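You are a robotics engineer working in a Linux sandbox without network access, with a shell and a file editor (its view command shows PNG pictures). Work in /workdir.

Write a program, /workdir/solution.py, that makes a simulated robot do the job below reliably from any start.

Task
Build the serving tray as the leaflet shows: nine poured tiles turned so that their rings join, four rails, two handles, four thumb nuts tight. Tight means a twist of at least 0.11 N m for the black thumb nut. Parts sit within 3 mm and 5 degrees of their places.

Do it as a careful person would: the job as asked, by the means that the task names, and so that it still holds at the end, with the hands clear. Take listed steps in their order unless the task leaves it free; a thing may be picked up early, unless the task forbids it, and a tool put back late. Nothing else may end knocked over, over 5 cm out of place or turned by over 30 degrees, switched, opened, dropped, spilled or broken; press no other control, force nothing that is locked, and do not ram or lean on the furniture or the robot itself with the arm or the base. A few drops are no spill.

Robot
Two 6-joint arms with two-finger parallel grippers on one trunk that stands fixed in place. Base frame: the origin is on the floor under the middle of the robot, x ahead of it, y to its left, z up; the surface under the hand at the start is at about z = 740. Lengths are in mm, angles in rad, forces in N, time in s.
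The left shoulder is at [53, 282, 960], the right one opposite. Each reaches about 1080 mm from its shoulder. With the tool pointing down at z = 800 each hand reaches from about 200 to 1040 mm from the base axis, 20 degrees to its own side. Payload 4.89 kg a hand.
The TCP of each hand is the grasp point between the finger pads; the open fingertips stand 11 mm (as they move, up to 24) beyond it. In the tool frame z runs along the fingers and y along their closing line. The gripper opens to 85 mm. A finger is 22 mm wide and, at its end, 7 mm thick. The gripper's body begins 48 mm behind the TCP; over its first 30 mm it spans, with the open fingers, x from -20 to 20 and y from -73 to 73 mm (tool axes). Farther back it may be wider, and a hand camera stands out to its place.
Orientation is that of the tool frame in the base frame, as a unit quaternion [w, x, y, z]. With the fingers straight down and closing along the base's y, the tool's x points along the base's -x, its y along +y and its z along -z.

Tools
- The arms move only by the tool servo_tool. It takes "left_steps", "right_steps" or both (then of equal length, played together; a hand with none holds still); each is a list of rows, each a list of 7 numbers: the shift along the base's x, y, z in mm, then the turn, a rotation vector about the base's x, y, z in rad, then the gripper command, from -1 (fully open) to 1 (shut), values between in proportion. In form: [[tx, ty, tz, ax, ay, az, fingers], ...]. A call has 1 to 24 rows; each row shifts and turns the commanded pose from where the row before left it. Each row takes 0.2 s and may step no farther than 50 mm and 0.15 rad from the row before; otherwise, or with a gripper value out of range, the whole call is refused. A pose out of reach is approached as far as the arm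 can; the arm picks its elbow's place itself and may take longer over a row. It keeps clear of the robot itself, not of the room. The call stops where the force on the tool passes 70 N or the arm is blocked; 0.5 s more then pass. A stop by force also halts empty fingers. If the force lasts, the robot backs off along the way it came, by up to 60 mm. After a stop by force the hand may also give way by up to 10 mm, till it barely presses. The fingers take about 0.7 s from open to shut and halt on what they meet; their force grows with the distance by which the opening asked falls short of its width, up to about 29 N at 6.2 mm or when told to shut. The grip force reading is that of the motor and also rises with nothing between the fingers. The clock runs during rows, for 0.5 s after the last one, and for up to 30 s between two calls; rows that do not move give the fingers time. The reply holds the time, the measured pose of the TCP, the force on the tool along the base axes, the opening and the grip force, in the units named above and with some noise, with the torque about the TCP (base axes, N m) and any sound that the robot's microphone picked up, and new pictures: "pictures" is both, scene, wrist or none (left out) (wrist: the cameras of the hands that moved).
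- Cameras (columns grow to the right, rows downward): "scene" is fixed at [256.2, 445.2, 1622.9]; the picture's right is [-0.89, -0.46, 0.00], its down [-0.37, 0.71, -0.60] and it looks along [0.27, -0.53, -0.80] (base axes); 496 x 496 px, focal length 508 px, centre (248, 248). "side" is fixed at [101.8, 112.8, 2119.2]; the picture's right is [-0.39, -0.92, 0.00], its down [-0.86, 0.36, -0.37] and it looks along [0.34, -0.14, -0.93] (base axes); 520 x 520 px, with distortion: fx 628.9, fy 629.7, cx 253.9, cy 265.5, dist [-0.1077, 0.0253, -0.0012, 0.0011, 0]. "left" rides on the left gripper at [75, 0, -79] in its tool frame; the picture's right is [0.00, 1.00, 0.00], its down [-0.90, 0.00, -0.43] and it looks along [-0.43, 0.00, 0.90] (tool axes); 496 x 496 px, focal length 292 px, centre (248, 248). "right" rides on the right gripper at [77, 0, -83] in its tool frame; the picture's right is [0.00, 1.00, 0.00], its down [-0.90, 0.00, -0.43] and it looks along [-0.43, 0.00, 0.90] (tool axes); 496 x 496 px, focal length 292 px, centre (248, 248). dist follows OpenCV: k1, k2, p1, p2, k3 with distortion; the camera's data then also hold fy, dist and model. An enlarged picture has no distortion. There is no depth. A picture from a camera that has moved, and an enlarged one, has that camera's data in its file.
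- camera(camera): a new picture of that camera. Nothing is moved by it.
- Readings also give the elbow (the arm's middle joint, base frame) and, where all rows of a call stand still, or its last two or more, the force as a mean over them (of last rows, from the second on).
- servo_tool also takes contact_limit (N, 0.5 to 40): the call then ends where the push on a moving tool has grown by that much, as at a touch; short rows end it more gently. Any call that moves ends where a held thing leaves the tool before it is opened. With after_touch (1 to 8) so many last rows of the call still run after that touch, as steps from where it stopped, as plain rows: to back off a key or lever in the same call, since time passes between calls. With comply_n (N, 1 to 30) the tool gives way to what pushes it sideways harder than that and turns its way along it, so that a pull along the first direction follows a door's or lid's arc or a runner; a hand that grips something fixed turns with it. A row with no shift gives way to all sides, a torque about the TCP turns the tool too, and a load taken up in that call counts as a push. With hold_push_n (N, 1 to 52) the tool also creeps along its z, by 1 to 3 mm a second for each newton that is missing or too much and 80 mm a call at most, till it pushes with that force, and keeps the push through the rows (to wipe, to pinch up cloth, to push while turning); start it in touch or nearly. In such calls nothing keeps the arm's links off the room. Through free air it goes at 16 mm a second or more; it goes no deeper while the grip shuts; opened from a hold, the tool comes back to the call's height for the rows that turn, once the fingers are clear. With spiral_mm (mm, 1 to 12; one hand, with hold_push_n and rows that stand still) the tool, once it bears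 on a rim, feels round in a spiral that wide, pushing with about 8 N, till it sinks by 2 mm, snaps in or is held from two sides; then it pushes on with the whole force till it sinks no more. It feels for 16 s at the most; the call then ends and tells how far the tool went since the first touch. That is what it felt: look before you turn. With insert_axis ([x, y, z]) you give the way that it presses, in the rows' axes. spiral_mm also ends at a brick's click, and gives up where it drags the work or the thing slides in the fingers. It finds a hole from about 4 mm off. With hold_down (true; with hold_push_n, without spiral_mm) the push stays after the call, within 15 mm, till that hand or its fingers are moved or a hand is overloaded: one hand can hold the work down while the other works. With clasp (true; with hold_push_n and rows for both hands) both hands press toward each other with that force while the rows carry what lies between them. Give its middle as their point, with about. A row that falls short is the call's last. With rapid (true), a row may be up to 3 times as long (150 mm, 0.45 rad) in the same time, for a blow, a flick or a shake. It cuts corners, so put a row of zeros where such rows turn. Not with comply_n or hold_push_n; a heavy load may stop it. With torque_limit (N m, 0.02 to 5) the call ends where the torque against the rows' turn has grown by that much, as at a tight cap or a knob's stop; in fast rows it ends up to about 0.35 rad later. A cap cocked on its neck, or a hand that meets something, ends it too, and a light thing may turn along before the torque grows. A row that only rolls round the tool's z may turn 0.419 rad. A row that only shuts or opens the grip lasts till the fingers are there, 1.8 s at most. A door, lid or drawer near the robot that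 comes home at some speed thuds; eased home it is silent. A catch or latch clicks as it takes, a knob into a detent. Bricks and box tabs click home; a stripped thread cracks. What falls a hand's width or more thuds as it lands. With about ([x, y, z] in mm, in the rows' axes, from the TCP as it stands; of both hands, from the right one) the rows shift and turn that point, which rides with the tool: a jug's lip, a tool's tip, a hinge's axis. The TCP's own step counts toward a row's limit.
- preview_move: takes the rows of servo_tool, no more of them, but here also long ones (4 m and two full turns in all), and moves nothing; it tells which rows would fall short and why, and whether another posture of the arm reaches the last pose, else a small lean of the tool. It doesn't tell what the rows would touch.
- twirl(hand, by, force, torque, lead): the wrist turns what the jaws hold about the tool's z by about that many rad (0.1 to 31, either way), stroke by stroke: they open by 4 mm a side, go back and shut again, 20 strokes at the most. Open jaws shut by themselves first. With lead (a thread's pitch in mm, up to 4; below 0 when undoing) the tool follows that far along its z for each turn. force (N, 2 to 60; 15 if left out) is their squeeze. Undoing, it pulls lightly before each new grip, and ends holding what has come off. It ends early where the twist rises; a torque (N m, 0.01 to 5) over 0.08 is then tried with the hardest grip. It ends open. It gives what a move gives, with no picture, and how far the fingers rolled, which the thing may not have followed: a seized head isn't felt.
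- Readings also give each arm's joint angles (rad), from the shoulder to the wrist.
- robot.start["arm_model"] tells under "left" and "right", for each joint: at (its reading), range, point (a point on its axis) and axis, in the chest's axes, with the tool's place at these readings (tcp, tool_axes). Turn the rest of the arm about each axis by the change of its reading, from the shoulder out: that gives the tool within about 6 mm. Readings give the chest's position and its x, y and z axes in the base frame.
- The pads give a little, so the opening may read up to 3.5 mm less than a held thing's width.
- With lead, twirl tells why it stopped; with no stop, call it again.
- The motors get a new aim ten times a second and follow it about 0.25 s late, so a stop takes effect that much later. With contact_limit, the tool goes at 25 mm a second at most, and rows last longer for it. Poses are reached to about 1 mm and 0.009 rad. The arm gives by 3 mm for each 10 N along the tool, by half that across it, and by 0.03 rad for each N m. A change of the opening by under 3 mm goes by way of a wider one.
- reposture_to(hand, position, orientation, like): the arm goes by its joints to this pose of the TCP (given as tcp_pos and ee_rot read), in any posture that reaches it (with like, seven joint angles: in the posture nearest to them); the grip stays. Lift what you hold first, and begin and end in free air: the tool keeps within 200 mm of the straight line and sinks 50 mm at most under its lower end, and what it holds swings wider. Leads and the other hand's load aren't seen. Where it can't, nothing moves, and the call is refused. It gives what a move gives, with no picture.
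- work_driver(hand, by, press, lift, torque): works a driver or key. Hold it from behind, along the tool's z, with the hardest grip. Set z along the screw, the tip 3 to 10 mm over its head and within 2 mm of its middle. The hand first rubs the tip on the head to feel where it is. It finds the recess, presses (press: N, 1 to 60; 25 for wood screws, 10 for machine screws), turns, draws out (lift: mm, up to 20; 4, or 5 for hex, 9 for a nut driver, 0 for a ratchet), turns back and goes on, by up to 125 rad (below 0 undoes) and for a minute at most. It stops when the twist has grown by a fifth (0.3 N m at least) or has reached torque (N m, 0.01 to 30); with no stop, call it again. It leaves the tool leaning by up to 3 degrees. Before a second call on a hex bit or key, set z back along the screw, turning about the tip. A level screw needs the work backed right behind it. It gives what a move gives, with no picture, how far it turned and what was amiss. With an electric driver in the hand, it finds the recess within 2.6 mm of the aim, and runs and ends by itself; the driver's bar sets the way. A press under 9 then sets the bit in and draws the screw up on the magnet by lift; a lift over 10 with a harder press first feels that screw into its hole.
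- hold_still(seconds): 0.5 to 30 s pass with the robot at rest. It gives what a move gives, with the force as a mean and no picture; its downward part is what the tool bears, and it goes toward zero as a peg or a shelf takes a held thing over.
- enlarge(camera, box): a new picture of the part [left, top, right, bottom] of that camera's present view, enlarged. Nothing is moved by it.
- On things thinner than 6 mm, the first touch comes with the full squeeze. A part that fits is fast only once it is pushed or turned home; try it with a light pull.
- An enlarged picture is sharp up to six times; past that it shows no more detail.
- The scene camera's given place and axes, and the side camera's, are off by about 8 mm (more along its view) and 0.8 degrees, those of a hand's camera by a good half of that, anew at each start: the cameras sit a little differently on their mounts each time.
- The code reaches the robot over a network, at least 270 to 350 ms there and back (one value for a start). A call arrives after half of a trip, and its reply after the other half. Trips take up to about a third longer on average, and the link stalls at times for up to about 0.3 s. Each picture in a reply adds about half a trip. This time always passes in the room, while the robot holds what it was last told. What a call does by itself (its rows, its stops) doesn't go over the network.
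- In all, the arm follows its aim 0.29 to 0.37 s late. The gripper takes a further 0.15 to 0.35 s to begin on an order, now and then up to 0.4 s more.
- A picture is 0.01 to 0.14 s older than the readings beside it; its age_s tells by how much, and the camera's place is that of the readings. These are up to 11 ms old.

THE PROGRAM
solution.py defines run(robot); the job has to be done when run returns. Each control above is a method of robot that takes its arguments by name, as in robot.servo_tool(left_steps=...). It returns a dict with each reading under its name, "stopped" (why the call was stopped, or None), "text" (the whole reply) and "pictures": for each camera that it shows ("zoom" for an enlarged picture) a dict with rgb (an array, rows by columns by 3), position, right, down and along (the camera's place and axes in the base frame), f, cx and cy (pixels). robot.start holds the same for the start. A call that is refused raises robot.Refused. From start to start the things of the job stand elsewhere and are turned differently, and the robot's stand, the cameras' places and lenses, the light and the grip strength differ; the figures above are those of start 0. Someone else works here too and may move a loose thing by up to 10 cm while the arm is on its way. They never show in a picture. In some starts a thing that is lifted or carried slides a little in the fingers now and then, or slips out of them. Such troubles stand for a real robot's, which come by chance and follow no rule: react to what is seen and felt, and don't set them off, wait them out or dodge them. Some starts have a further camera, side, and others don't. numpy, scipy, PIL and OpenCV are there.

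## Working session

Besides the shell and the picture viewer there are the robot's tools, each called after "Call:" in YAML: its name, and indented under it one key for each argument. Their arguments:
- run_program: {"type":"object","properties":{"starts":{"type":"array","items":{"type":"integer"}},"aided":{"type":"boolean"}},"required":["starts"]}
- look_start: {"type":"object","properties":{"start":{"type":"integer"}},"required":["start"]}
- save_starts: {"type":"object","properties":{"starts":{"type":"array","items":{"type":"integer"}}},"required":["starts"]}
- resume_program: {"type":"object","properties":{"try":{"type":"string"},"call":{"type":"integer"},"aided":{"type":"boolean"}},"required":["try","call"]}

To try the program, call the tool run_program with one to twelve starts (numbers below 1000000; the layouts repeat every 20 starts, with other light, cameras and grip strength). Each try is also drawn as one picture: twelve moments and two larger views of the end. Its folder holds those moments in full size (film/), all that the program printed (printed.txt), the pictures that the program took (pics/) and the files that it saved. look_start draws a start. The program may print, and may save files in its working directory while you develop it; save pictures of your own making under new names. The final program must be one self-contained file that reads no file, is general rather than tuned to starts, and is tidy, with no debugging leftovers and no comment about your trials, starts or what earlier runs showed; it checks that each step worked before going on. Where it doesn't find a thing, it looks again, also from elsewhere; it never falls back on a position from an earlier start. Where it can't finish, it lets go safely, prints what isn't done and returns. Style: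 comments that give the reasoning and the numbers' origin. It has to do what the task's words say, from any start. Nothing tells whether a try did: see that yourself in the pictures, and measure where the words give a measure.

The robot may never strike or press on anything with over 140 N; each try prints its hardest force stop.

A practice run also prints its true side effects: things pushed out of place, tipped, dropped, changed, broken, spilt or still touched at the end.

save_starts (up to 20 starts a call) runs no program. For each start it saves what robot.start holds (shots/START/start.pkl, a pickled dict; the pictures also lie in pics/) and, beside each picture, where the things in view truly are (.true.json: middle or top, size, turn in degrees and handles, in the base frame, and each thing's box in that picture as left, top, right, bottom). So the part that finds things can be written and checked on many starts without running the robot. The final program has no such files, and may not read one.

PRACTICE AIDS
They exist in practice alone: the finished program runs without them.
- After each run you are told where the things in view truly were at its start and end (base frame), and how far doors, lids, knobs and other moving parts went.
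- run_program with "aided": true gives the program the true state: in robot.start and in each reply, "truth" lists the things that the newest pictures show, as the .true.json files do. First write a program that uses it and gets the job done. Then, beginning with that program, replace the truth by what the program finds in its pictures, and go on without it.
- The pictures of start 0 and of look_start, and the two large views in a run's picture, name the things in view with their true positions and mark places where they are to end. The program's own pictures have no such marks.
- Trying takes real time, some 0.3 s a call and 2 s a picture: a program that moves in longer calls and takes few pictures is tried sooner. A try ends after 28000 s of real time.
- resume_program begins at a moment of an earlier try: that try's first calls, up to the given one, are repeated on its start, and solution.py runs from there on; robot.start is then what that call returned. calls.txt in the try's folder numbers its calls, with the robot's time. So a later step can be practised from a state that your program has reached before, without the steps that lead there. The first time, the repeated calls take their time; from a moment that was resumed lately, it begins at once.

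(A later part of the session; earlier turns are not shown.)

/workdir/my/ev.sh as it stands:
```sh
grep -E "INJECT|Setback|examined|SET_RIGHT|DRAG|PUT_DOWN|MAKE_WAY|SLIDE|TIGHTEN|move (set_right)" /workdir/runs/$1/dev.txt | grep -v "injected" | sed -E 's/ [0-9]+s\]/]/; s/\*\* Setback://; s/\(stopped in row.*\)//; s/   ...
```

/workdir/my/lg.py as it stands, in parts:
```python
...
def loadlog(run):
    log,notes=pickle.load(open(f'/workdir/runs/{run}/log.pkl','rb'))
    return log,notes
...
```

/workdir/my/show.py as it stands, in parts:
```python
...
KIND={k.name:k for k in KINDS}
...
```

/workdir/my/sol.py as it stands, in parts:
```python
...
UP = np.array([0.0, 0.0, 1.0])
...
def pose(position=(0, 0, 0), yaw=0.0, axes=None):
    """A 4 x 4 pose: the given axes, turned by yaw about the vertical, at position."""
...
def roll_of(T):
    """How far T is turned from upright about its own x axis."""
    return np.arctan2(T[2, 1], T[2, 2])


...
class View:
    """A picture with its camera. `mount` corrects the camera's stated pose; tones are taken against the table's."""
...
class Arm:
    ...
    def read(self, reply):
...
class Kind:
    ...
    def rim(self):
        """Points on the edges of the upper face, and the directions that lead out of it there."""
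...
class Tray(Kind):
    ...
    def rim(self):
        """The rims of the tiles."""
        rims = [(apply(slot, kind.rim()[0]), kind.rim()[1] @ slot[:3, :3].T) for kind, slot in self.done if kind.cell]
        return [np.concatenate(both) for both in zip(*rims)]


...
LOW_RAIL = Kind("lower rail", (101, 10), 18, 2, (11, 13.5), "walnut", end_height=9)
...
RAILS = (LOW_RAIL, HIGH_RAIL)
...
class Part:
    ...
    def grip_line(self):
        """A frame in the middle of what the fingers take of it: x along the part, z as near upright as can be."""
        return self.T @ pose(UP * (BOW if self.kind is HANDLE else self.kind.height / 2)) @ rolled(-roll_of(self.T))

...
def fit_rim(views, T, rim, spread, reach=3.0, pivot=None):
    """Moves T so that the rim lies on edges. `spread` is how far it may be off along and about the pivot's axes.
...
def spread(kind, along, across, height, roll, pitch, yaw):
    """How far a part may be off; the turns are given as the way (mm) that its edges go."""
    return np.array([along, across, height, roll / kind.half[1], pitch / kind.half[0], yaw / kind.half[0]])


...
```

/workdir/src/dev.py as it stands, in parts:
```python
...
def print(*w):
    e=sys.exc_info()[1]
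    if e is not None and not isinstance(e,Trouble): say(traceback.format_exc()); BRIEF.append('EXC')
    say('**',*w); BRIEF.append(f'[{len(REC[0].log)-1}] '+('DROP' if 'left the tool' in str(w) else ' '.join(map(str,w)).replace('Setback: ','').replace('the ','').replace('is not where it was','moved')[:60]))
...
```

View /workdir/my/o.png

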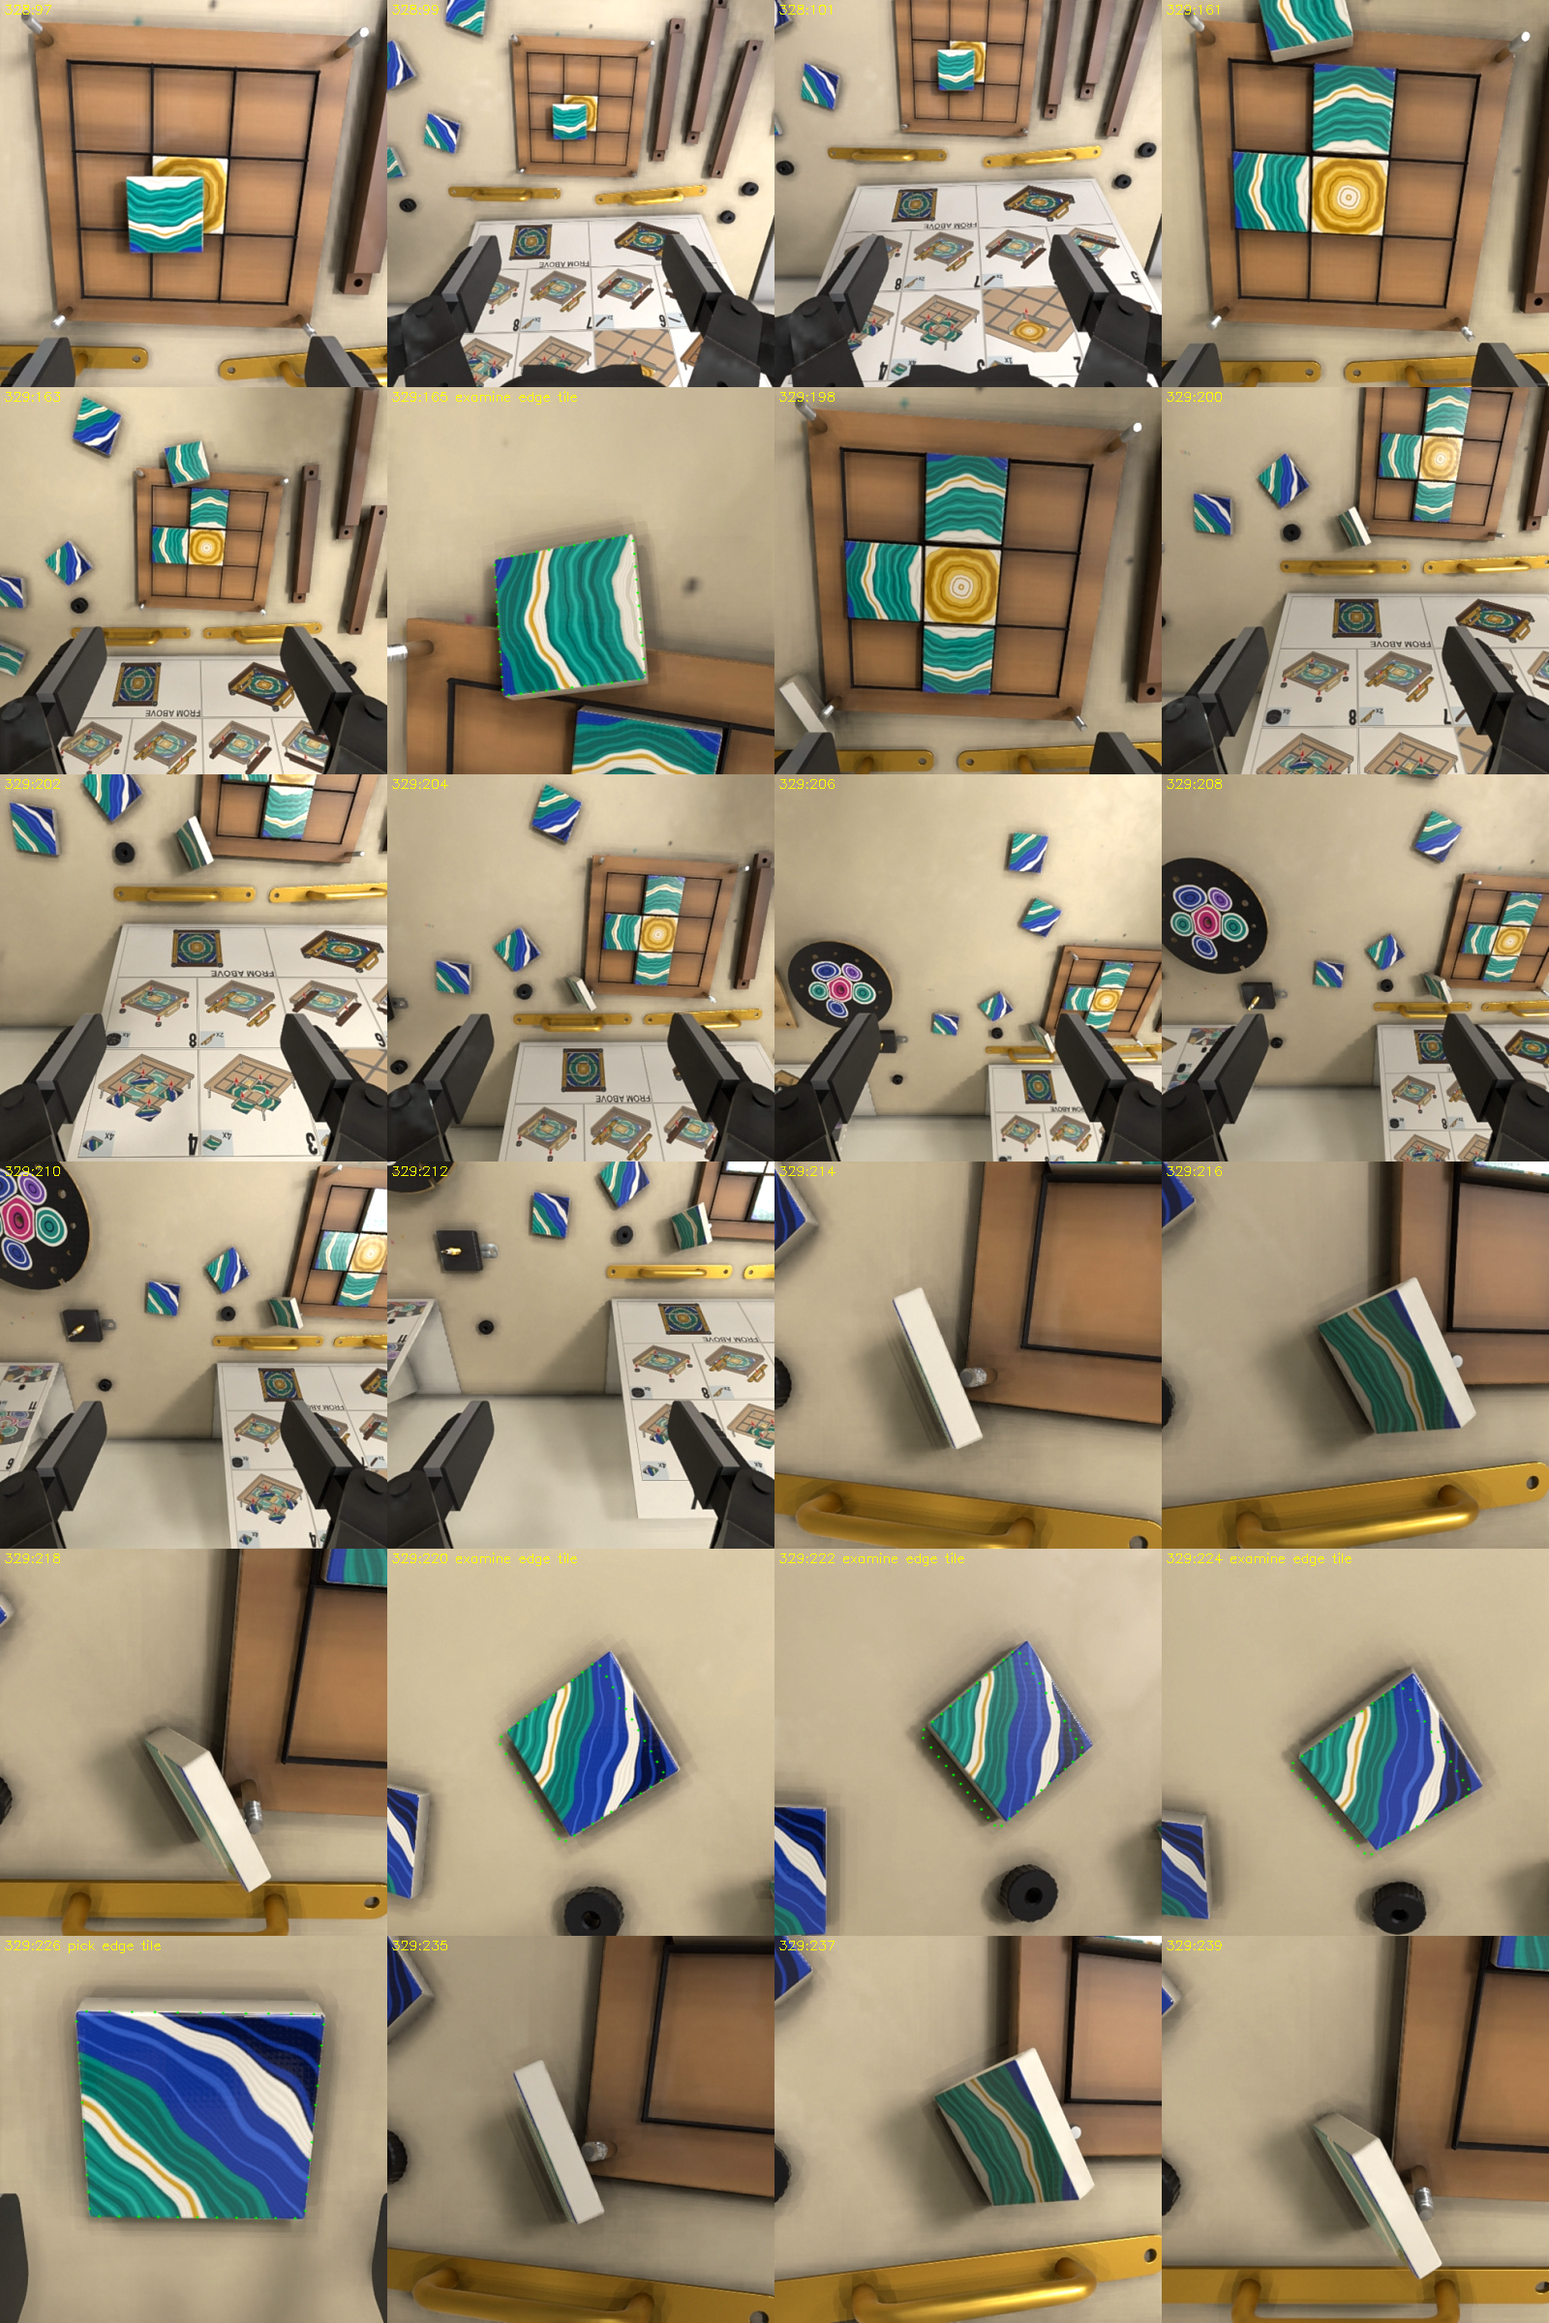

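```bash
cd /workdir; for s in 325 331; do echo == $s; n=$(grep -n "INJECT" runs/035_start$s/dev.txt | tail -1 | cut -d: -f1); tail -n +$n runs/035_start$s/dev.txt | grep -v "look_at_base\|RECOVER\|look_at_studs" | head -48 | cut -c1-200; done
```

```text
== 325
[603 1383s] INJECT drop handle f 0.75 roll 0.5 bottom 69
[606 1390s] ** Setback: injected.
[607 1392s]     move free_hand free off [-0.4  0.3  0.7] F [-0.39 -0.14  0.19] M [-0.02 -0.02  0.03] w 0.1
[610 1397s]   SEARCH
[612 1401s]   EXAMINE
[618 1413s]     body handle [741.3 -92.  771.8] roll 127 pitch 12 [[0.96, 0.04, 0.06], [0.94, 0.06, 0.05], [0.97, 0.03, 0.04]]
[618 1413s]   examined True handle [741.3 -92.  771.8] tilt 126 roll 127 on table False
[618 1413s]   SET_RIGHT
[620 1423s]     move close_on STOP ow 4 (right hand): the force on the tool changed by as much as  off [-5.  -4.4 28. ] F [-0.3 -0.3 -0.3] M [-0.02 -0.01 -0.02] w 26.0
[620 1423s] ** Setback: the fingers met something beside the handle.
[623 1429s]   SEARCH
[625 1433s]   EXAMINE
[631 1444s]     body handle [740.7 -91.2 771.6] roll 123 pitch 14 [[0.97, 0.03, 0.04], [0.9, 0.1, 0.05], [0.97, 0.03, 0.03]]
[631 1444s]   examined False handle [740.7 -91.2 771.6] tilt 122 roll 123 on table False
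[631 1444s]     patches [([749.0, -94.0], 0.94), ([756.0, -104.0], 0.39), ([835.0, -115.0], 0.23)]
[631 1444s]   EXAMINE
[637 1458s]     body handle [741.3 -90.9 770.7] roll 123 pitch 14 [[0.97, 0.03, 0.04], [0.9, 0.1, 0.05], [0.97, 0.03, 0.03]]
[637 1458s]   examined False handle [741.3 -90.9 770.7] tilt 122 roll 123 on table False
[637 1458s]   EXAMINE
[643 1473s]     body handle [740.7 -90.9 771. ] roll -123 pitch -13 [[0.98, 0.02, 0.04], [0.87, 0.13, 0.08], [0.97, 0.03, 0.08]]
[643 1473s]   examined False handle [740.7 -90.9 771. ] tilt 122 roll -123 on table False
[645 1480s]     patches [([749.0, -93.0], 0.97), ([758.0, -106.0], 0.34), ([835.0, -119.0], 0.22)]
[647 1485s]     patches [([639.0, -144.0], 0.38)]
[647 1485s]   EXAMINE
[653 1496s]     body handle [737.8 -92.2 777.1] roll 125 pitch 23 [[0.65, 0.02, 0.04], [0.62, 0.11, 0.08], [0.94, 0.06, 0.06]]
[653 1496s]   examined False handle [737.8 -92.2 777.1] tilt 121 roll 125 on table False
[656 1507s]     patches []
[658 1512s]     patches []
[660 1516s]     patches [([845.0, -101.0], 0.28), ([728.0, -127.0], 0.21)]
[660 1516s]   EXAMINE
[667 1535s]     body handle [740.8 -90.7 771.2] roll -122 pitch -13 [[0.98, 0.02, 0.04], [0.88, 0.12, 0.07], [0.97, 0.03, 0.07]]
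[667 1535s]   examined False handle [740.8 -90.7 771.2] tilt 121 roll -122 on table False
[667 1535s]   EXAMINE
[673 1549s]     body handle [741.5 -90.7 770.8] roll 123 pitch 14 [[0.93, 0.02, 0.04], [0.91, 0.09, 0.06], [0.97, 0.03, 0.04]]
[673 1549s]   examined False handle [741.5 -90.7 770.8] tilt 122 roll 123 on table False
[676 1562s]     patches []
[678 1566s]     patches []
[680 1571s]     patches []
[683 1581s]     patches []
[685 1585s]     patches [([630.0, -162.0], 0.26)]
[685 1585s]   EXAMINE
[691 1597s]     body handle [741.4 -90.5 772.1] roll 123 pitch 14 [[0.66, 0.02, 0.03], [0.73, 0.05, 0.04], [0.97, 0.03, 0.04]]
[691 1597s]   examined False handle [741.4 -90.5 772.1] tilt 122 roll 123 on table False
[693 1604s]     patches [([744.0, -92.0], 0.64), ([832.0, -89.0], 0.21)]
[693 1604s]   EXAMINE
[699 1615s]     body handle [740.9 -91.1 771. ] roll 123 pitch 14 [[0.97, 0.03, 0.06], [0.92, 0.08, 0.05], [0.97, 0.03, 0.03]]
[699 1615s]   examined False handle [740.9 -91.1 771. ] tilt 122 roll 123 on table False
[701 1622s]     patches [([751.0, -90.0], 0.49)]
== 331
[403 859s] INJECT drop upper rail f 0.97 roll 0.0 bottom 49
[406 865s] ** Setback: injected.
[407 868s]     move free_hand free off [-0.4  0.   0.6] F [-0.02 -0.17  0.03] M [ 0.03  0.   -0.01] w 0.0
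[410 873s]   SEARCH
[412 877s]   EXAMINE
[418 889s]     body lower rail [647.8  56.9 739.2] roll 38 pitch 0 [[0.99, 0.01, 0.13], [0.99, 0.01, 0.41], [0.96, 0.04, 0.14]]
[418 889s]     rim examine lower rail [-0.3  0.3 -0.4] [-1.2  0.2  0.2] g0.97 like 0.89
[418 889s]     rim examine lower rail [-0.3  2.4  2.7] [-1.5  0.5 -0.2] g0.97 like 0.89
[418 889s]     rim examine upper rail [ 1.9 -0.2 -0.6] [-2.7  0.2  0.2] g0.68 like 0.83
[418 889s]     rim examine upper rail [1.8 1.8 2.4] [-3.6  0.4 -0.2] g0.68 like 0.83
[418 889s]   examined True lower rail [647.9  54.2 740.5] tilt 0 roll 0 on table True
[422 900s] PICK upper rail right [650. 254. 740.] yaw -3 tilt 0 lean 0.0 tips 11 open 32 room 59.8
[424 906s]     rim pick lower rail [-1.9 -0.1 -0. ] [ 0.   0.  -0.3] g0.73 like 0.79
[424 906s]     rim pick lower rail [-0.8 -0.   0. ] [ 0.  -0.  -0.2] g0.63 like 0.78
[424 906s]     rim pick lower rail [ 2.2 -0.1 -0. ] [ 0.   0.  -0.2] g0.79 like 0.84
[424 906s]     rim pick upper rail [-1.  -0.2 -0. ] [ 0.   0.  -0.3] g0.96 like 0.85
[424 906s]     rim pick upper rail [ 0.6 -0.2 -0. ] [-0.  -0.  -0.3] g0.71 like 0.79
[424 906s]     rim pick upper rail [-2.6 -0.2 -0. ] [-0.   0.  -0.3] g0.73 like 0.81
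[426 910s]     move close_on free off [0.5 0.5 0.2] F [ 0.04  0.08 -0.06] M [-0.02  0.01 -0.01] w 32.0
[427 913s]     picked w 19.7 [ 0.42  0.   35.54]
[427 913s]   line_up [ 0. 91.  0.] yaw 2 h 24.5
[429 917s]     rim check_hold upper rail [-0.1 -0.4  0.2] [-0.  0. -0.] g0.92 
[429 917s]     rim check_hold upper rail [-0.1 -0.4  0.6] [-0.  -0.1 -0. ] g0.95 
[430 920s]     settled 0.45 calls 0
[431 922s]     move slip_on free off [ 0.1  0.2 -0.2] F [-0.19 -0.01 -0.38] M [-0.04 -0.01  0.01] w 19.7
[432 924s]     move slip_on STOP ow 9 (right hand): the force on the tool changed by as much as  off [ 0.2 -0.4  3.6] F [-0.4 -0.6  0.1] M [ 0.   -0.06 -0.01] w 19.7
[433 930s]     move work_down free off [ 0.7  0.5 -2.1] F [-1.7  -1.04  4.46] M [ 0.05 -0.07 -0.01] w 19.7
[433 930s]     down True -0.0 calls 1
[438 938s]     rim sits upper rail [0.6 0.4 0.9] [ 0.2  0.1 -0.1] g0.94 like 0.25
[438 938s]     misfit [0.8 1.2]
[442 946s] PICK lower rail right [648.  54. 740.] yaw 7 tilt 0 lean 0.0 tips 13.5 open 32 room 5.8
[444 950s]     rim pick lower rail [-0.  -0.1 -0. ] [0.  0.  0.1] g0.94 like 0.82
[444 950s]     rim pick lower rail [ 1.5 -0.   0. ] [ 0.  -0.   0.1] g0.72 like 0.76
[444 950s]     rim pick lower rail [-1.5 -0.1 -0. ] [0.  0.  0.1] g0.76 like 0.77
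[444 950s]     rim pick upper rail [ 1.  -0.1 -0. ] [-0.   0.   0.1] g0.73 like 0.75
[444 950s]     rim pick upper rail [ 2.8 -0.1  0. ] [ 0.  -0.   0.1] g0.69 like 0.75
[444 950s]     rim pick upper rail [-0.9 -0.1 -0. ] [-0.   0.   0.1] g0.66 like 0.71
[444 950s] ** Setback: on a close look the lower rail is the other sort.
[447 957s]   SET_RIGHT
[449 965s]     move close_on free off [0.5 0.4 0. ] F [-0.17  0.53  0.2 ] M [-0.02 -0.03  0.  ] w 36.4
[451 971s]     move set_right free off [ 0.   0.3 -0.3] F [ 0.18  0.2  -0.51] M [ 0.02 -0.03  0.  ] w 20.0
[451 971s]   PUT_DOWN
[454 981s]     move put_down STOP ow 15 (right hand): the force on the tool changed by as much as off [-0.1 -0.3  2.6] F [-0.85 -0.46  4.1 ] M [ 0.02 -0.08  0.  ] w 20.0
[457 989s] ** Setback: the upper rail has been laid down anew.
[460 995s]   SEARCH
[462 1000s]   EXAMINE
[468 1011s]     body lower rail [585.7 174.  744.3] roll 43 pitch 2 [[0.99, 0.01, 0.08], [0.84, 0.16, 0.03], [0.96, 0.04, 0.02]]
[468 1011s]     rim examine lower rail [0.1 2.2 0.1] [8.5 0.  0.1] g0.66 like 0.85
```

```bash
cd /workdir; sh my/ev.sh 035_start331 140 | awk -F'[][]' '$2>=457' | head -24; awk -F'[[ ]' '$2>=468 && $2<=476' runs/035_start331/dev.txt | cut -c1-170; sh my/ev.sh 035_start325 140 | awk -F'[][]' '$2>=700' | grep -v "examined False" | head; python3 my/show.py 4 400 035_start325:612-618 035_start331:444,462-476
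```

```text
[457] the upper rail has been laid down anew.
[468] examined True lower rail [585.7 174. 744.3] tilt 43 roll 43 on table False
[468] SET_RIGHT
[472] move set_right free off [-0.8 0.4 0.4] F [ 0.38 -0.11 -0.23] M [-0.01 0.03 -0.01] w 17.7
[472] PUT_DOWN
[482] the lower rail is not where it was.
[493] examined True lower rail [586. 174.4 740.5] tilt 0 roll 0 on table True
[499] the lower rail is not where it was.
[510] examined True lower rail [586.7 174.9 740.5] tilt 0 roll 0 on table True
[519] the lower rail is not where it was.
[530] examined True lower rail [585.5 174.7 740.5] tilt 0 roll 0 on table True
[536] the lower rail is not where it was.
[547] examined True lower rail [585.4 174.1 740.5] tilt 0 roll 0 on table True
[556] the lower rail is not where it was.
[567] examined True lower rail [586.1 174.6 740.5] tilt 0 roll 0 on table True
[573] the lower rail is not where it was.
[584] examined True lower rail [585.8 174.1 740.5] tilt 0 roll 0 on table True
[590] the lower rail is not where it was.
[601] examined True lower rail [580.9 178. 743.8] tilt 42 roll 42 on table False
[601] SET_RIGHT
[606] move set_right free off [-0.1 -0.5 0.8] F [ 0.57 0.03 -0.16] M [-0.04 0.01 -0.01] w 18.8
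[606] PUT_DOWN
[616] the lower rail is not where it was.
[627] examined True lower rail [583.7 177.6 740.5] tilt 0 roll 0 on table True
[468 1011s]     body lower rail [585.7 174.  744.3] roll 43 pitch 2 [[0.99, 0.01, 0.08], [0.84, 0.16, 0.03], [0.96, 0.04, 0.02]]
[468 1011s]     rim examine lower rail [0.1 2.2 0.1] [8.5 0.  0.1] g0.66 like 0.85
[468 1011s]     rim examine lower rail [ 0.3  2.8 -1.3] [ 8.3  1.2 -0.8] g0.66 like 0.85
[468 1011s]     rim examine upper rail [0.2 2.2 0.1] [8.6 0.1 0.1] g0.69 like 0.80
[468 1011s]     rim examine upper rail [ 0.5  2.8 -1.3] [ 8.4  1.3 -0.8] g0.68 like 0.80
[468 1011s]   examined True lower rail [585.7 174.  744.3] tilt 43 roll 43 on table False
[468 1011s]   SET_RIGHT
[470 1023s]     move close_on free off [-0.   0.5 -0.2] F [0.12 0.07 0.12] M [-0.01 -0.06  0.  ] w 35.8
[472 1029s]     move set_right free off [-0.8  0.4  0.4] F [ 0.38 -0.11 -0.23] M [-0.01  0.03 -0.01] w 17.7
[472 1029s]   PUT_DOWN
[475 1036s]     move put_down STOP ow 8 (right hand): the force on the tool changed by as much as  off [-0.6  0.   3.6] F [-0.95 -1.06  5.32] M [-0.06  0.04 -0.03] w 17.7
[705] no handle is to be found.
[722] examined True handle [741.5 -91. 770.9] tilt 123 roll 124 on table False
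[722] SET_RIGHT
[724] the fingers met something beside the handle.
[741] examined True handle [741.7 -90.6 771.4] tilt 122 roll 123 on table False
[741] SET_RIGHT
[743] the fingers met something beside the handle.
[754] examined True handle [741.1 -89.7 771.6] tilt 124 roll 125 on table False
[754] SET_RIGHT
[754] DRAG
```

View /workdir/my/o.png

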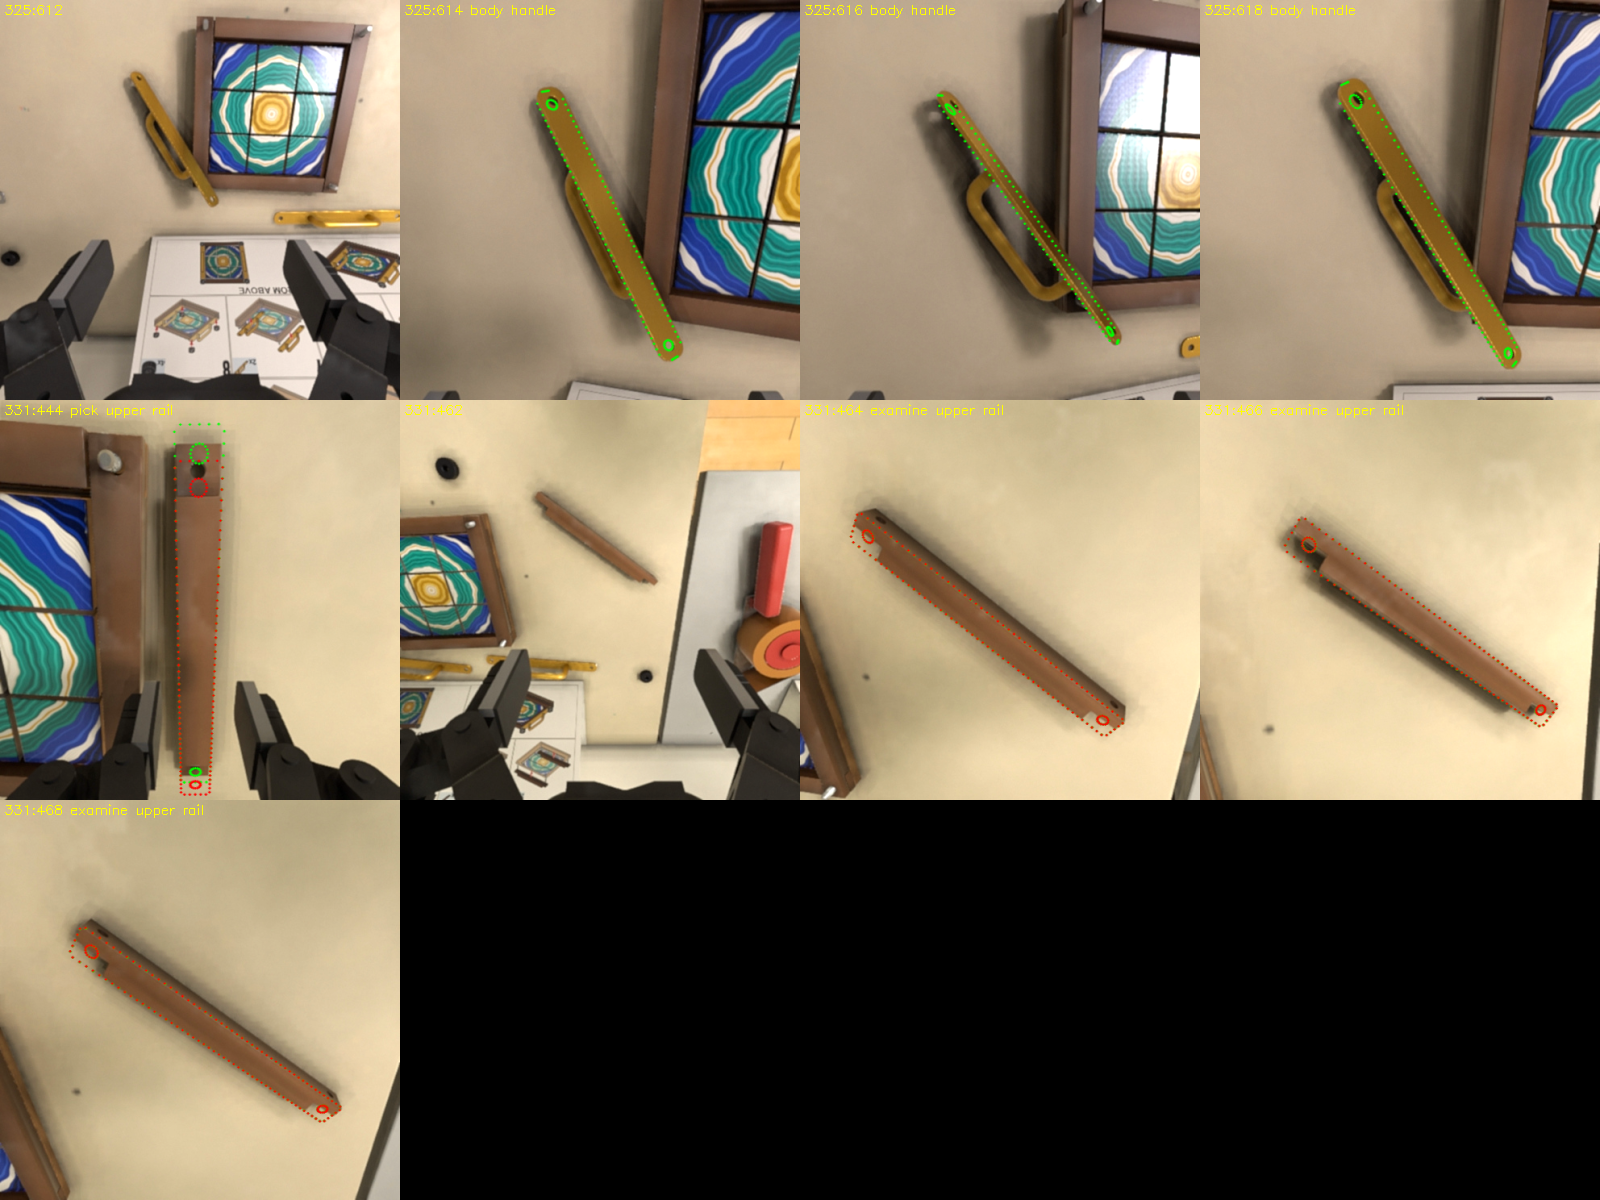

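```bash
cd /workdir; cat my/offline.py; sed -n 1,60p my/show.py; sed -n 150,342p src/a_core.py
```

```text
from show import *
class FakeRobot:
    def __init__(s,start): s.start=start
def job_from(run):
    log,notes=loadlog(runname(run))
    start=dict(log[0][2]); start['pictures']={k:dict(v,rgb=cv2.imdecode(v['rgb'],1)) for k,v in start['pictures'].items()}
    n=[n for n in notes if isinstance(n,dict) and n['tag']=='prepared'][0]
    job=Job(FakeRobot(start)); job.base=n['base']
    for a,m in zip(job.arms,n['mounts']): a.mount=m
    job.table=Table(n["table"]["z"]); vars(job.table).update({k:v for k,v in n['table'].items() if k!='points'})
    job.loose=[Part(KIND[k],T,s) for k,T,s in n['loose']]
    return job
def draw_map(job,scale=1.0):
    t=job.table; im=np.zeros(t.seen.shape+(3,),np.uint8); im[t.seen]=90; im[t.bare]=170; im[t.clutter<=0]=(0,0,200)
    im[int((t.foot-t.x[0])/3),t.boards]=(255,0,0)
    im=cv2.resize(im,None,fx=3*scale,fy=3*scale,interpolation=cv2.INTER_NEAREST)
    def poly(T,half,c): 
        p=corners(T,*half)[[0,1,3,2]]; cv2.polylines(im,[np.int32(np.c_[(p[:,1]-t.y[0]),(p[:,0]-t.x[0])]*scale)],True,c,1)
    poly(job.base,(101,101),(0,255,255))
    for p in job.loose: poly(p.T,p.kind.half,(0,120,0) if p.kind.cell else (0,0,0))
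    return im[::-1,::-1].copy()
def sweeps(run):
    """(view, is_first_of_arm) of the first survey, by the logged whole pictures taken high up"""
    log,notes=loadlog(runname(run)); out=[]; mounts={}
    txt=open(f'/workdir/runs/{runname(run)}/dev.txt').read().split('\n')
    import re
    ms=[np.array(list(map(float,l.split('[')[-1].strip(' ]').split())))/[1,1,1,1e3,1e3,1e3] for l in txt if 'ribs calibrate 9' in l][-2:]
    idx=[int(l[1:].split()[0]) for l in txt if 'ribs calibrate 9' in l][-2:]
    for h,m,i0 in zip(('left','right'),ms,idx):
        i=i0+1; first=True
        while i<len(log):
            n,kw,r=log[i]; i+=1
            if n=='servo_tool':
                if h+'_steps' not in kw: break
                last=r; continue
            if n!='camera': break
            v=View(pic(log,i-1),m)
            if v.eye[2]<1090: break
            w,x,y,z=last[h+'_ee_rot']; T=pose(last[h+'_tcp_pos'],axes=Rotation.from_quat([x,y,z,w]).as_matrix())
            v.hide_beyond(corners(T,12,42.5,11)); v.index=i-1; out.append((v,first)); first=False
    return out
def job_new(run):
    """the job after prepare, with the table mapped anew from the logged sweeps"""
    log,notes=loadlog(runname(run)); j=job_from(run); old=j.table
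    j.table=Table(old.z); tt=0
    for v,first in sweeps(run):
        if first:
            front = plane_points(pose([-150, 0, -BOARD]) @ j.base, 100, 200, 4)
            tt=np.nanmedian(v.sample(front, v.tones), axis=(0, 1))
        v.tones=v.tones-tt; j.table.add(v)
    j.table.find_foot(j.base[0,3]+101); j.table.claim(Part(j.tray,j.base),*j.loose); j.prepared=True
    return j
def latest():
    import os; best={}
    for r in sorted(glob.glob('/workdir/runs/0*_start*')):
        if os.path.exists(r+'/dev.txt') and 'STOCK' in open(r+'/dev.txt').read(): best[int(r.split('start')[1])%20]=r.split('/')[-1]
    return dict(sorted(best.items()))
import sys; sys.path.insert(0,'/workdir/my')
import sol; sys.modules['a_core']=sol
from sol import *
from lg import *
np.set_printoptions(legacy='1.25')
KIND={k.name:k for k in KINDS}
def runname(r): return r if '_' in str(r) else sorted(glob.glob(f'/workdir/runs/*_start{r}'))[-1].split('/')[-1]
def draw(im,view,pts,c):
    for u,v in view.project(pts): 
        if abs(u)<5000 and abs(v)<5000: cv2.circle(im,(int(u*8-4),int(v*8-4)),8,c,-1,cv2.LINE_AA,3)
def rim_of(name): return KIND[name].rim() if name in KIND else NUT_UNDERSIDE if name=='under' else STUD_RIM if name=='stud' else Tray(STEPS[:9]).rim()
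def tile(run,i,size=400,gain=1.3,cache={}):
    run=runname(run)
    if run not in cache: cache[run]=loadlog(run)
    log,notes=cache[run]
    while not log[i][2].get('pictures'): i-=1
    im=bgr(pic(log,i)['rgb']*gain)
    ns=[n for n in notes if isinstance(n,dict) and any(v[0]==i for v in n.get('views',[]))]
    for n,c in zip(ns[-2:],[(0,255,0),(0,0,255)]):
        v=View(pic(log,i),[m for j,m in n['views'] if j==i][0]); draw(im,v,apply(n['T'],rim_of(n['kind'])[0]),c)
    im=cv2.resize(im,(size,size),interpolation=cv2.INTER_AREA)
    cv2.putText(im,f'{run[9:]}:{i} '+(f"{ns[-1]['tag']} {ns[-1]['kind']}" if ns else ''),(4,14),0,.45,(0,255,255),1); return im
if __name__=='__main__':
    # show.py cols size run:i,i,i run:a-b
    ims=[]; size=int(sys.argv[2])
    for a in sys.argv[3:]:
        r,l=a.split(':')
        for x in l.split(','):
            if '-' in x:
                log,_=loadlog(runname(r)); lo,hi=map(int,x.split('-')); ims+=[tile(r,i,size) for i in range(lo,min(hi+1,len(log))) if log[i][2].get('pictures')]
            else: ims.append(tile(r,int(x),size))
    grid(ims,'/workdir/my/o.png',int(sys.argv[1]))
        return self.centre + self.f * d[..., :2] / np.maximum(d[..., 2:], 1e-3)

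    def on_plane(self, pixels, T, z=0.0):
        """Where the pixels' rays meet the level z of the frame T, in T's axes."""
        d = (np.asarray(pixels, float) - self.centre) / self.f
        rays = np.concatenate([d, np.ones(d.shape[:-1] + (1,))], -1) @ self.T[:3, :3].T @ T[:3, :3]
        eye = apply(inverse(T), self.eye)
        return eye + rays * ((z - eye[2]) / rays[..., 2])[..., None]

    def sample(self, points, image=None):
        """The picture's values at the points; NaN outside it. Pixel i spans i to i + 1."""
        uv = (self.project(points) - 0.5).astype(np.float32)
        image = self.rgb if image is None else image
        out = cv2.remap(image, uv.reshape(len(uv), -1, 2), None, cv2.INTER_LINEAR, borderValue=(np.nan,) * 4)
        return out.reshape(uv.shape[:-1] + image.shape[2:])

    def silhouette(self, kind, T):
        """The pixels that a part at T covers."""
        mask = np.zeros(self.rgb.shape[:2], np.uint8)
        for block in kind.blocks():
            # The corners are given in sixteenths of a pixel.
            outline = np.clip(16 * self.project(apply(T, block)) - 8, -1e6, 1e6).astype(np.int32)
            cv2.fillConvexPoly(mask, cv2.convexHull(outline), 1, shift=4)
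        return mask

    def hide_beyond(self, points):
        """Blanks the rows from the uppermost of these points down, to leave out the fingers."""
        row = max(int(self.project(points)[:, 1].min()) - 3, 0)
        self.rgb[row:] = self.tones[row:] = np.nan
        return self


# ---------------------------------------------------------------- arms

def tip_length(opening):
    """How far the fingertips stand beyond the TCP; measured by touching the table."""
    return np.interp(opening, [0, 20, 30, 50, 60, 70, 85], [23.9, 24.1, 23.4, 20.8, 18.9, 16.3, 10.9])


@functools.cache
def hand_points(opening):
    """Points on the outside of the hand, in the tool's axes: fingers, links, body, camera."""
    tip, inner = tip_length(opening), opening / 2
    boxes = [(11, inner, tip), (11, inner + 7, tip), (11, inner + 12, tip - 18), (11, inner, tip - 36),
             (14, inner + 24, tip - 40), (17, inner * 2 / 3 + 42, tip / 2 - 44),
             *((20, inner / 3 + 59, z) for z in (-48, -63, -78))]
    points = [[sx * x, sy * y, z] for x, y, z in boxes for sx in (-1, -0.5, 0, 0.5, 1) for sy in (-1, 1)]
    points += [45 * d + [0, 0, z] for d in CIRCLE[::2] for z in (-78, -100, -125, -160, -200, -280)]
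    points += [[x, y, z] for x in (55, 80, 105) for y in (-24, 24) for z in (-65, -115)]
    return np.array(points)


class Arm:
    """One arm. `T` is the tool's measured pose and `aim` the pose that it is taken to be commanded to.

    `load` is the part in its fingers, and `held` that part's pose in the tool's axes.
    """

    def __init__(self, robot, name):
        self.robot, self.name = robot, name
        self.side = 1 if name == "left" else -1
        self.mount, self.table_tone, self.fingers = np.zeros(6), 0.0, -1.0
        self.load = self.held = None
        self.read(robot.start)
        self.aim = self.T
        self.whole = robot.start["pictures"][name]
        self.stated_camera = inverse(self.T) @ View(self.whole).stated
        self.root = np.add(robot.start["chest position"], robot.start["arm_model"][name]["point"][0])

    def read(self, reply):
        w, x, y, z = reply[self.name + "_ee_rot"]
        self.T = pose(reply[self.name + "_tcp_pos"], axes=Rotation.from_quat([x, y, z, w]).as_matrix())
        self.width = reply[self.name + "_grip_width"]
        self.force = np.array(reply.get(self.name + "_mean force", reply[self.name + "_wrist_force"]))
        self.moment = np.array(reply[self.name + "_moment"])
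        self.stopped = reply["stopped"]
        return reply

    @property
    def camera(self):
        """The hand camera's pose in the tool's axes."""
        return nudged(self.stated_camera, self.mount)

    def points(self):
        """Points on the hand and on its load, in the tool's axes."""
        points = [hand_points(round(max(self.width, 42.5 * (1 - self.fingers))))]
        for z in (0, self.load.kind.tall) if self.load else ():
            points.append(plane_points(self.held @ pose(z * UP), *self.load.kind.half, 5).reshape(-1, 3))
        return np.concatenate(points)

    def reaches(self, T):
        """Whether the pose is within the arm's reach, and within the wrist's travel with some to spare."""
        # From arm_model: the wrist lies 242 mm behind the TCP, 134 mm beside the arm's plane and 100 mm
        # beyond the end of the forearm; upper arm and forearm stretch to 817 mm; the last joint turns 3.05 rad.
        wrist = apply(T, [0, 0, -242]) - self.root
        distance = max(np.hypot(*wrist[:2]), 135.0)
        straight = np.arctan2(wrist[1], wrist[0]) + self.side * np.arcsin(134 / distance)
        pitch = np.arctan2(T[:2, 2] @ [np.cos(straight), np.sin(straight)], -T[2, 2])
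        out, up = np.sqrt(distance ** 2 - 134 ** 2) - 100 * np.cos(pitch), wrist[2] - 100 * np.sin(pitch)
        yaw = yaw_of(T)
        # The forearm's end, some 60 mm in radius, has to stay off the table when the tool leans.
        # Nearer than 300 mm the elbow swings back against the trunk.
        # The other hand waits 470 mm to its own side, and both are 146 mm wide.
        return (np.hypot(out, up) < 800 and self.root[2] + up > T[2, 3] + 70 and min(distance, T[0, 3]) > 300
                and abs(yaw - straight) < 2.85 and abs(yaw) < 2.95 and self.side * T[1, 3] > -260)

    def rows(self, start, goal, step):
        """Rows for a straight move, of that many mm and a little under 0.15 rad at most."""
        angle = 20 * np.linalg.norm(rotvec(between(start, goal, 0.05)[:3, :3] @ start[:3, :3].T))
        n = int(max(np.linalg.norm((goal - start)[:3, 3]) / step, angle / 0.14)) + 1
        path = [between(start, goal, i / n) for i in range(n + 1)]
        return [[*(b - a)[:3, 3], *rotvec(b[:3, :3] @ a[:3, :3].T), self.fingers] for a, b in zip(path, path[1:])]

    def move(self, *goals, step=40.0, rest=3, **options):
        """Goes through the poses and comes to rest. Returns False if something stopped it."""
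        rows = []
        for start, goal in zip((self.aim,) + goals, goals):
            rows += self.rows(start, goal, step)
        rows += [[0.0] * 6 + [self.fingers]] * rest
        for part in np.array_split(rows, (len(rows) + 23) // 24):
            self.read(self.robot.servo_tool(**{self.name + "_steps": part.tolist()}, **options))
            if self.stopped:
                break
        self.aim = goals[-1] if goals else self.aim
        off = inverse(self.aim) @ self.T
        if self.stopped or "hold_push_n" in options or np.linalg.norm(off[:3, 3]) > 3.5:
            self.aim = self.T
        elif goals and np.linalg.norm(self.force) < 2:
            # The tool scatters by about 0.5 mm round its aim, so one reading corrects the aim only in part.
            self.aim = nudged(self.aim, 0.4 * np.r_[off[:3, 3], rotvec(off[:3, :3])])
        return not self.stopped

    def go(self, *goals, within=3.5, **options):
        """A move through free air, which has to arrive within that many mm."""
        for path in (goals, goals[-1:]):
            if not self.move(*path, **options):
                raise Trouble(f"the {self.name} arm was stopped ({self.stopped})")
            if np.linalg.norm((self.T - goals[-1])[:3, 3]) < within:
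                return
        raise Trouble(f"the {self.name} arm does not get to {goals[-1][:3, 3].round()}")

    def set_opening(self, opening):
        self.fingers = float(1 - 2 * opening / 85)

    def grip(self, opening):
        self.set_opening(opening)
        self.move(rest=4)

    def is_empty(self):
        """Whether fingers that were told to shut have nothing between them; the thinnest hold is 9 mm."""
        return self.width < 5

    def settle(self, goal, points, tolerance, tries=8):
        """Brings the points (in the tool's axes) to where the goal puts them. Returns how far off they stay."""
        for i in range(tries + 1):
            error = apply(self.T, points) - apply(goal, points)
            off = max(np.hypot(error[:, 0], error[:, 1]).max(), np.abs(error[:, 2]).max() / 2)
            if off < tolerance or i == tries:
                return off
            # Steps under 1 mm or 0.008 rad may be ignored, so a correction goes by way of a larger one.
            twisted = np.linalg.norm(error - error.mean(0), axis=1).max() > 0.6 * tolerance
            self.go(raised(nudged(goal, [0, 0, 0, 0, 0, 0.012 * twisted]), 1.5), goal, rest=2)

    def look(self, points=None):
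        """A picture from the hand camera, enlarged to just hold the points if there are any."""
        if points is None:
            return View(self.robot.camera(camera=self.name)["pictures"][self.name], self.mount, self.table_tone)
        size = len(self.whole["rgb"])
        d = apply(inverse(self.T @ self.camera), points).reshape(-1, 3)
        uv = np.clip([self.whole["cx"], self.whole["cy"]] + self.whole["f"] * d[:, :2] / d[:, 2:], 0, size)
        half = int(np.clip(np.ptp(uv, axis=0).max() / 2 + 2, size / 12 + 1, size / 2))
        if half > 0.42 * size:
            return self.look()
        u, v = np.clip((uv.min(0) + uv.max(0)) / 2, half, size - half).astype(int).tolist()
        reply = self.robot.enlarge(camera=self.name, box=[u - half, v - half, u + half, v + half])
        return View(reply["pictures"]["zoom"], self.mount, self.table_tone)

    def look_around(self, points=None):
        """Such a picture down to the fingertips."""
        return self.look(points).hide_beyond(corners(self.T, 12, self.width / 2, tip_length(self.width)))

    def facing(self, point, distance, yaw=0.0, pitch=0.0, roll=0.0, row=-0.25, column=0.0):
        """The tool pose that shows the point from that distance, above the fingers in the picture."""
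        T = pose(yaw=yaw, axes=turn([0, pitch, 0]) @ turn([roll, 0, 0]) @ DOWN)
        ray = np.array([column, row, 1]) / np.linalg.norm([column, row, 1])
        T[:3, 3] = point - apply(T @ self.camera, ray * distance)
        return T

    def over(self, point, height, yaw=0.0):
        """The pose with the tool pointing down and the camera straight above the point."""
        T = pose(yaw=yaw, axes=DOWN)
        T[:3, 3] = point + UP * height - apply(T, self.camera[:3, 3])
        return T
```

```bash
cd /workdir; cat > my/t5.py <<'E'
from offline import *
def flank():
    # edges: start, end, normal
    marks=[]
    for a,b in (((-98,9),(98,9)),((78,-9),(-78,-9)),((99,0),(83,0)),((-83,0),(-99,0)),((101,7.5),(101,1.5)),((-101,1.5),(-101,7.5)),((81,-1.5),(81,-7.5)),((-81,-7.5),(-81,-1.5))):
        d=np.r_[np.subtract(b,a),0]; n=np.cross(UP,d/np.linalg.norm(d))
        marks+=[(np.r_[p,20],n) for p in np.linspace(a,b,int(np.sqrt(3*np.linalg.norm(d))))]
    return tuple(map(np.array,zip(*marks)))
FL=flank(); print(len(FL[0]))
for r in sorted(glob.glob('/workdir/runs/03[2-5]_start*')+glob.glob('/workdir/runs/02[0-7]_start*')):
    run=r.split('/')[-1]
    try: txt=open(r+'/dev.txt').read()
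    except: continue
    if 'body lower' not in txt and 'body upper' not in txt: continue
    log,notes=loadlog(run)
    ns=[n for n in notes if isinstance(n,dict) and n['tag']=='body' and 'rail' in n['kind']]
    for n in ns[:9]:
        views=[View(pic(log,i),m) for i,m in n['views']]
        p=Part(KIND[n['kind']],n['T']); line=p.grip_line()
        fits=[fit_rim(views,line@pose(-10*UP,a),FL,spread(LOW_RAIL,2,2,2,1.5,2,2),4.0) for a in (0,np.pi)]
        up=max(fit_rim(views,line@pose(-9*UP),k.rim(),spread(LOW_RAIL,2,2,2,1.5,2,2),4.0)[1] for k in RAILS)
        print(run,n['views'][-1][0],n['kind'],'mid z',line[2,3].round(1),'roll',round(np.degrees(roll_of(p.T))),'up %.2f'%up,'flank',[round(f[1],2) for f in fits],flush=True)
E
cd my; timeout 550 python3 t5.py
```

```text
73
020_start27 548 upper rail mid z 749.5 roll -93 up 0.58 flank [0.99, 0.74]
020_start27 570 lower rail mid z 749.5 roll 3 up 0.92 flank [0.6, 0.58]
020_start27 638 upper rail mid z 749.5 roll -23 up 0.96 flank [0.54, 0.53]
020_start27 689 upper rail mid z 770.9 roll -13 up 0.98 flank [0.49, 0.52]
020_start28 290 lower rail mid z 762.8 roll 158 up 0.94 flank [0.53, 0.53]
020_start28 311 upper rail mid z 749.1 roll -2 up 0.99 flank [0.55, 0.5]
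020_start28 384 lower rail mid z 749.6 roll -111 up 0.69 flank [0.64, 0.88]
020_start28 405 lower rail mid z 749.0 roll -112 up 0.71 flank [0.64, 0.9]
020_start28 426 lower rail mid z 749.5 roll -112 up 0.71 flank [0.63, 0.88]
020_start28 447 lower rail mid z 749.8 roll -112 up 0.69 flank [0.65, 0.89]
020_start28 468 lower rail mid z 749.9 roll -114 up 0.68 flank [0.64, 0.85]
020_start28 482 upper rail mid z 749.8 roll -11 up 0.96 flank [0.68, 0.6]
020_start28 512 lower rail mid z 749.7 roll -93 up 0.67 flank [0.71, 0.96]
020_start29 329 lower rail mid z 747.9 roll -128 up 0.60 flank [0.71, 0.94]
020_start29 342 lower rail mid z 748.2 roll -124 up 0.61 flank [0.69, 0.95]
020_start29 355 lower rail mid z 747.6 roll -125 up 0.61 flank [0.73, 0.97]
020_start29 377 lower rail mid z 749.8 roll -93 up 0.61 flank [0.72, 0.98]
020_start29 398 upper rail mid z 747.7 roll -6 up 0.96 flank [0.54, 0.55]
020_start29 467 upper rail mid z 747.9 roll -6 up 0.96 flank [0.53, 0.58]
020_start29 501 lower rail mid z 750.8 roll 69 up 0.82 flank [0.6, 0.63]
020_start29 511 lower rail mid z 748.6 roll 174 up 0.97 flank [0.54, 0.52]
020_start29 541 upper rail mid z 749.4 roll 88 up 0.53 flank [0.71, 0.95]Traceback (most recent call last):
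  File "/workdir/my/t5.py", line 15, in <module>
    log,notes=loadlog(run)
              ~~~~~~~^^^^^
  File "/workdir/my/lg.py", line 6, in loadlog
    log,notes=pickle.load(open(f'/workdir/runs/{run}/log.pkl','rb'))
                          ~~~~^^^^^^^^^^^^^^^^^^^^^^^^^^^^^^^^^^^^^
FileNotFoundError: [Errno 2] No such file or directory: '/workdir/runs/020_start31/log.pkl'
```

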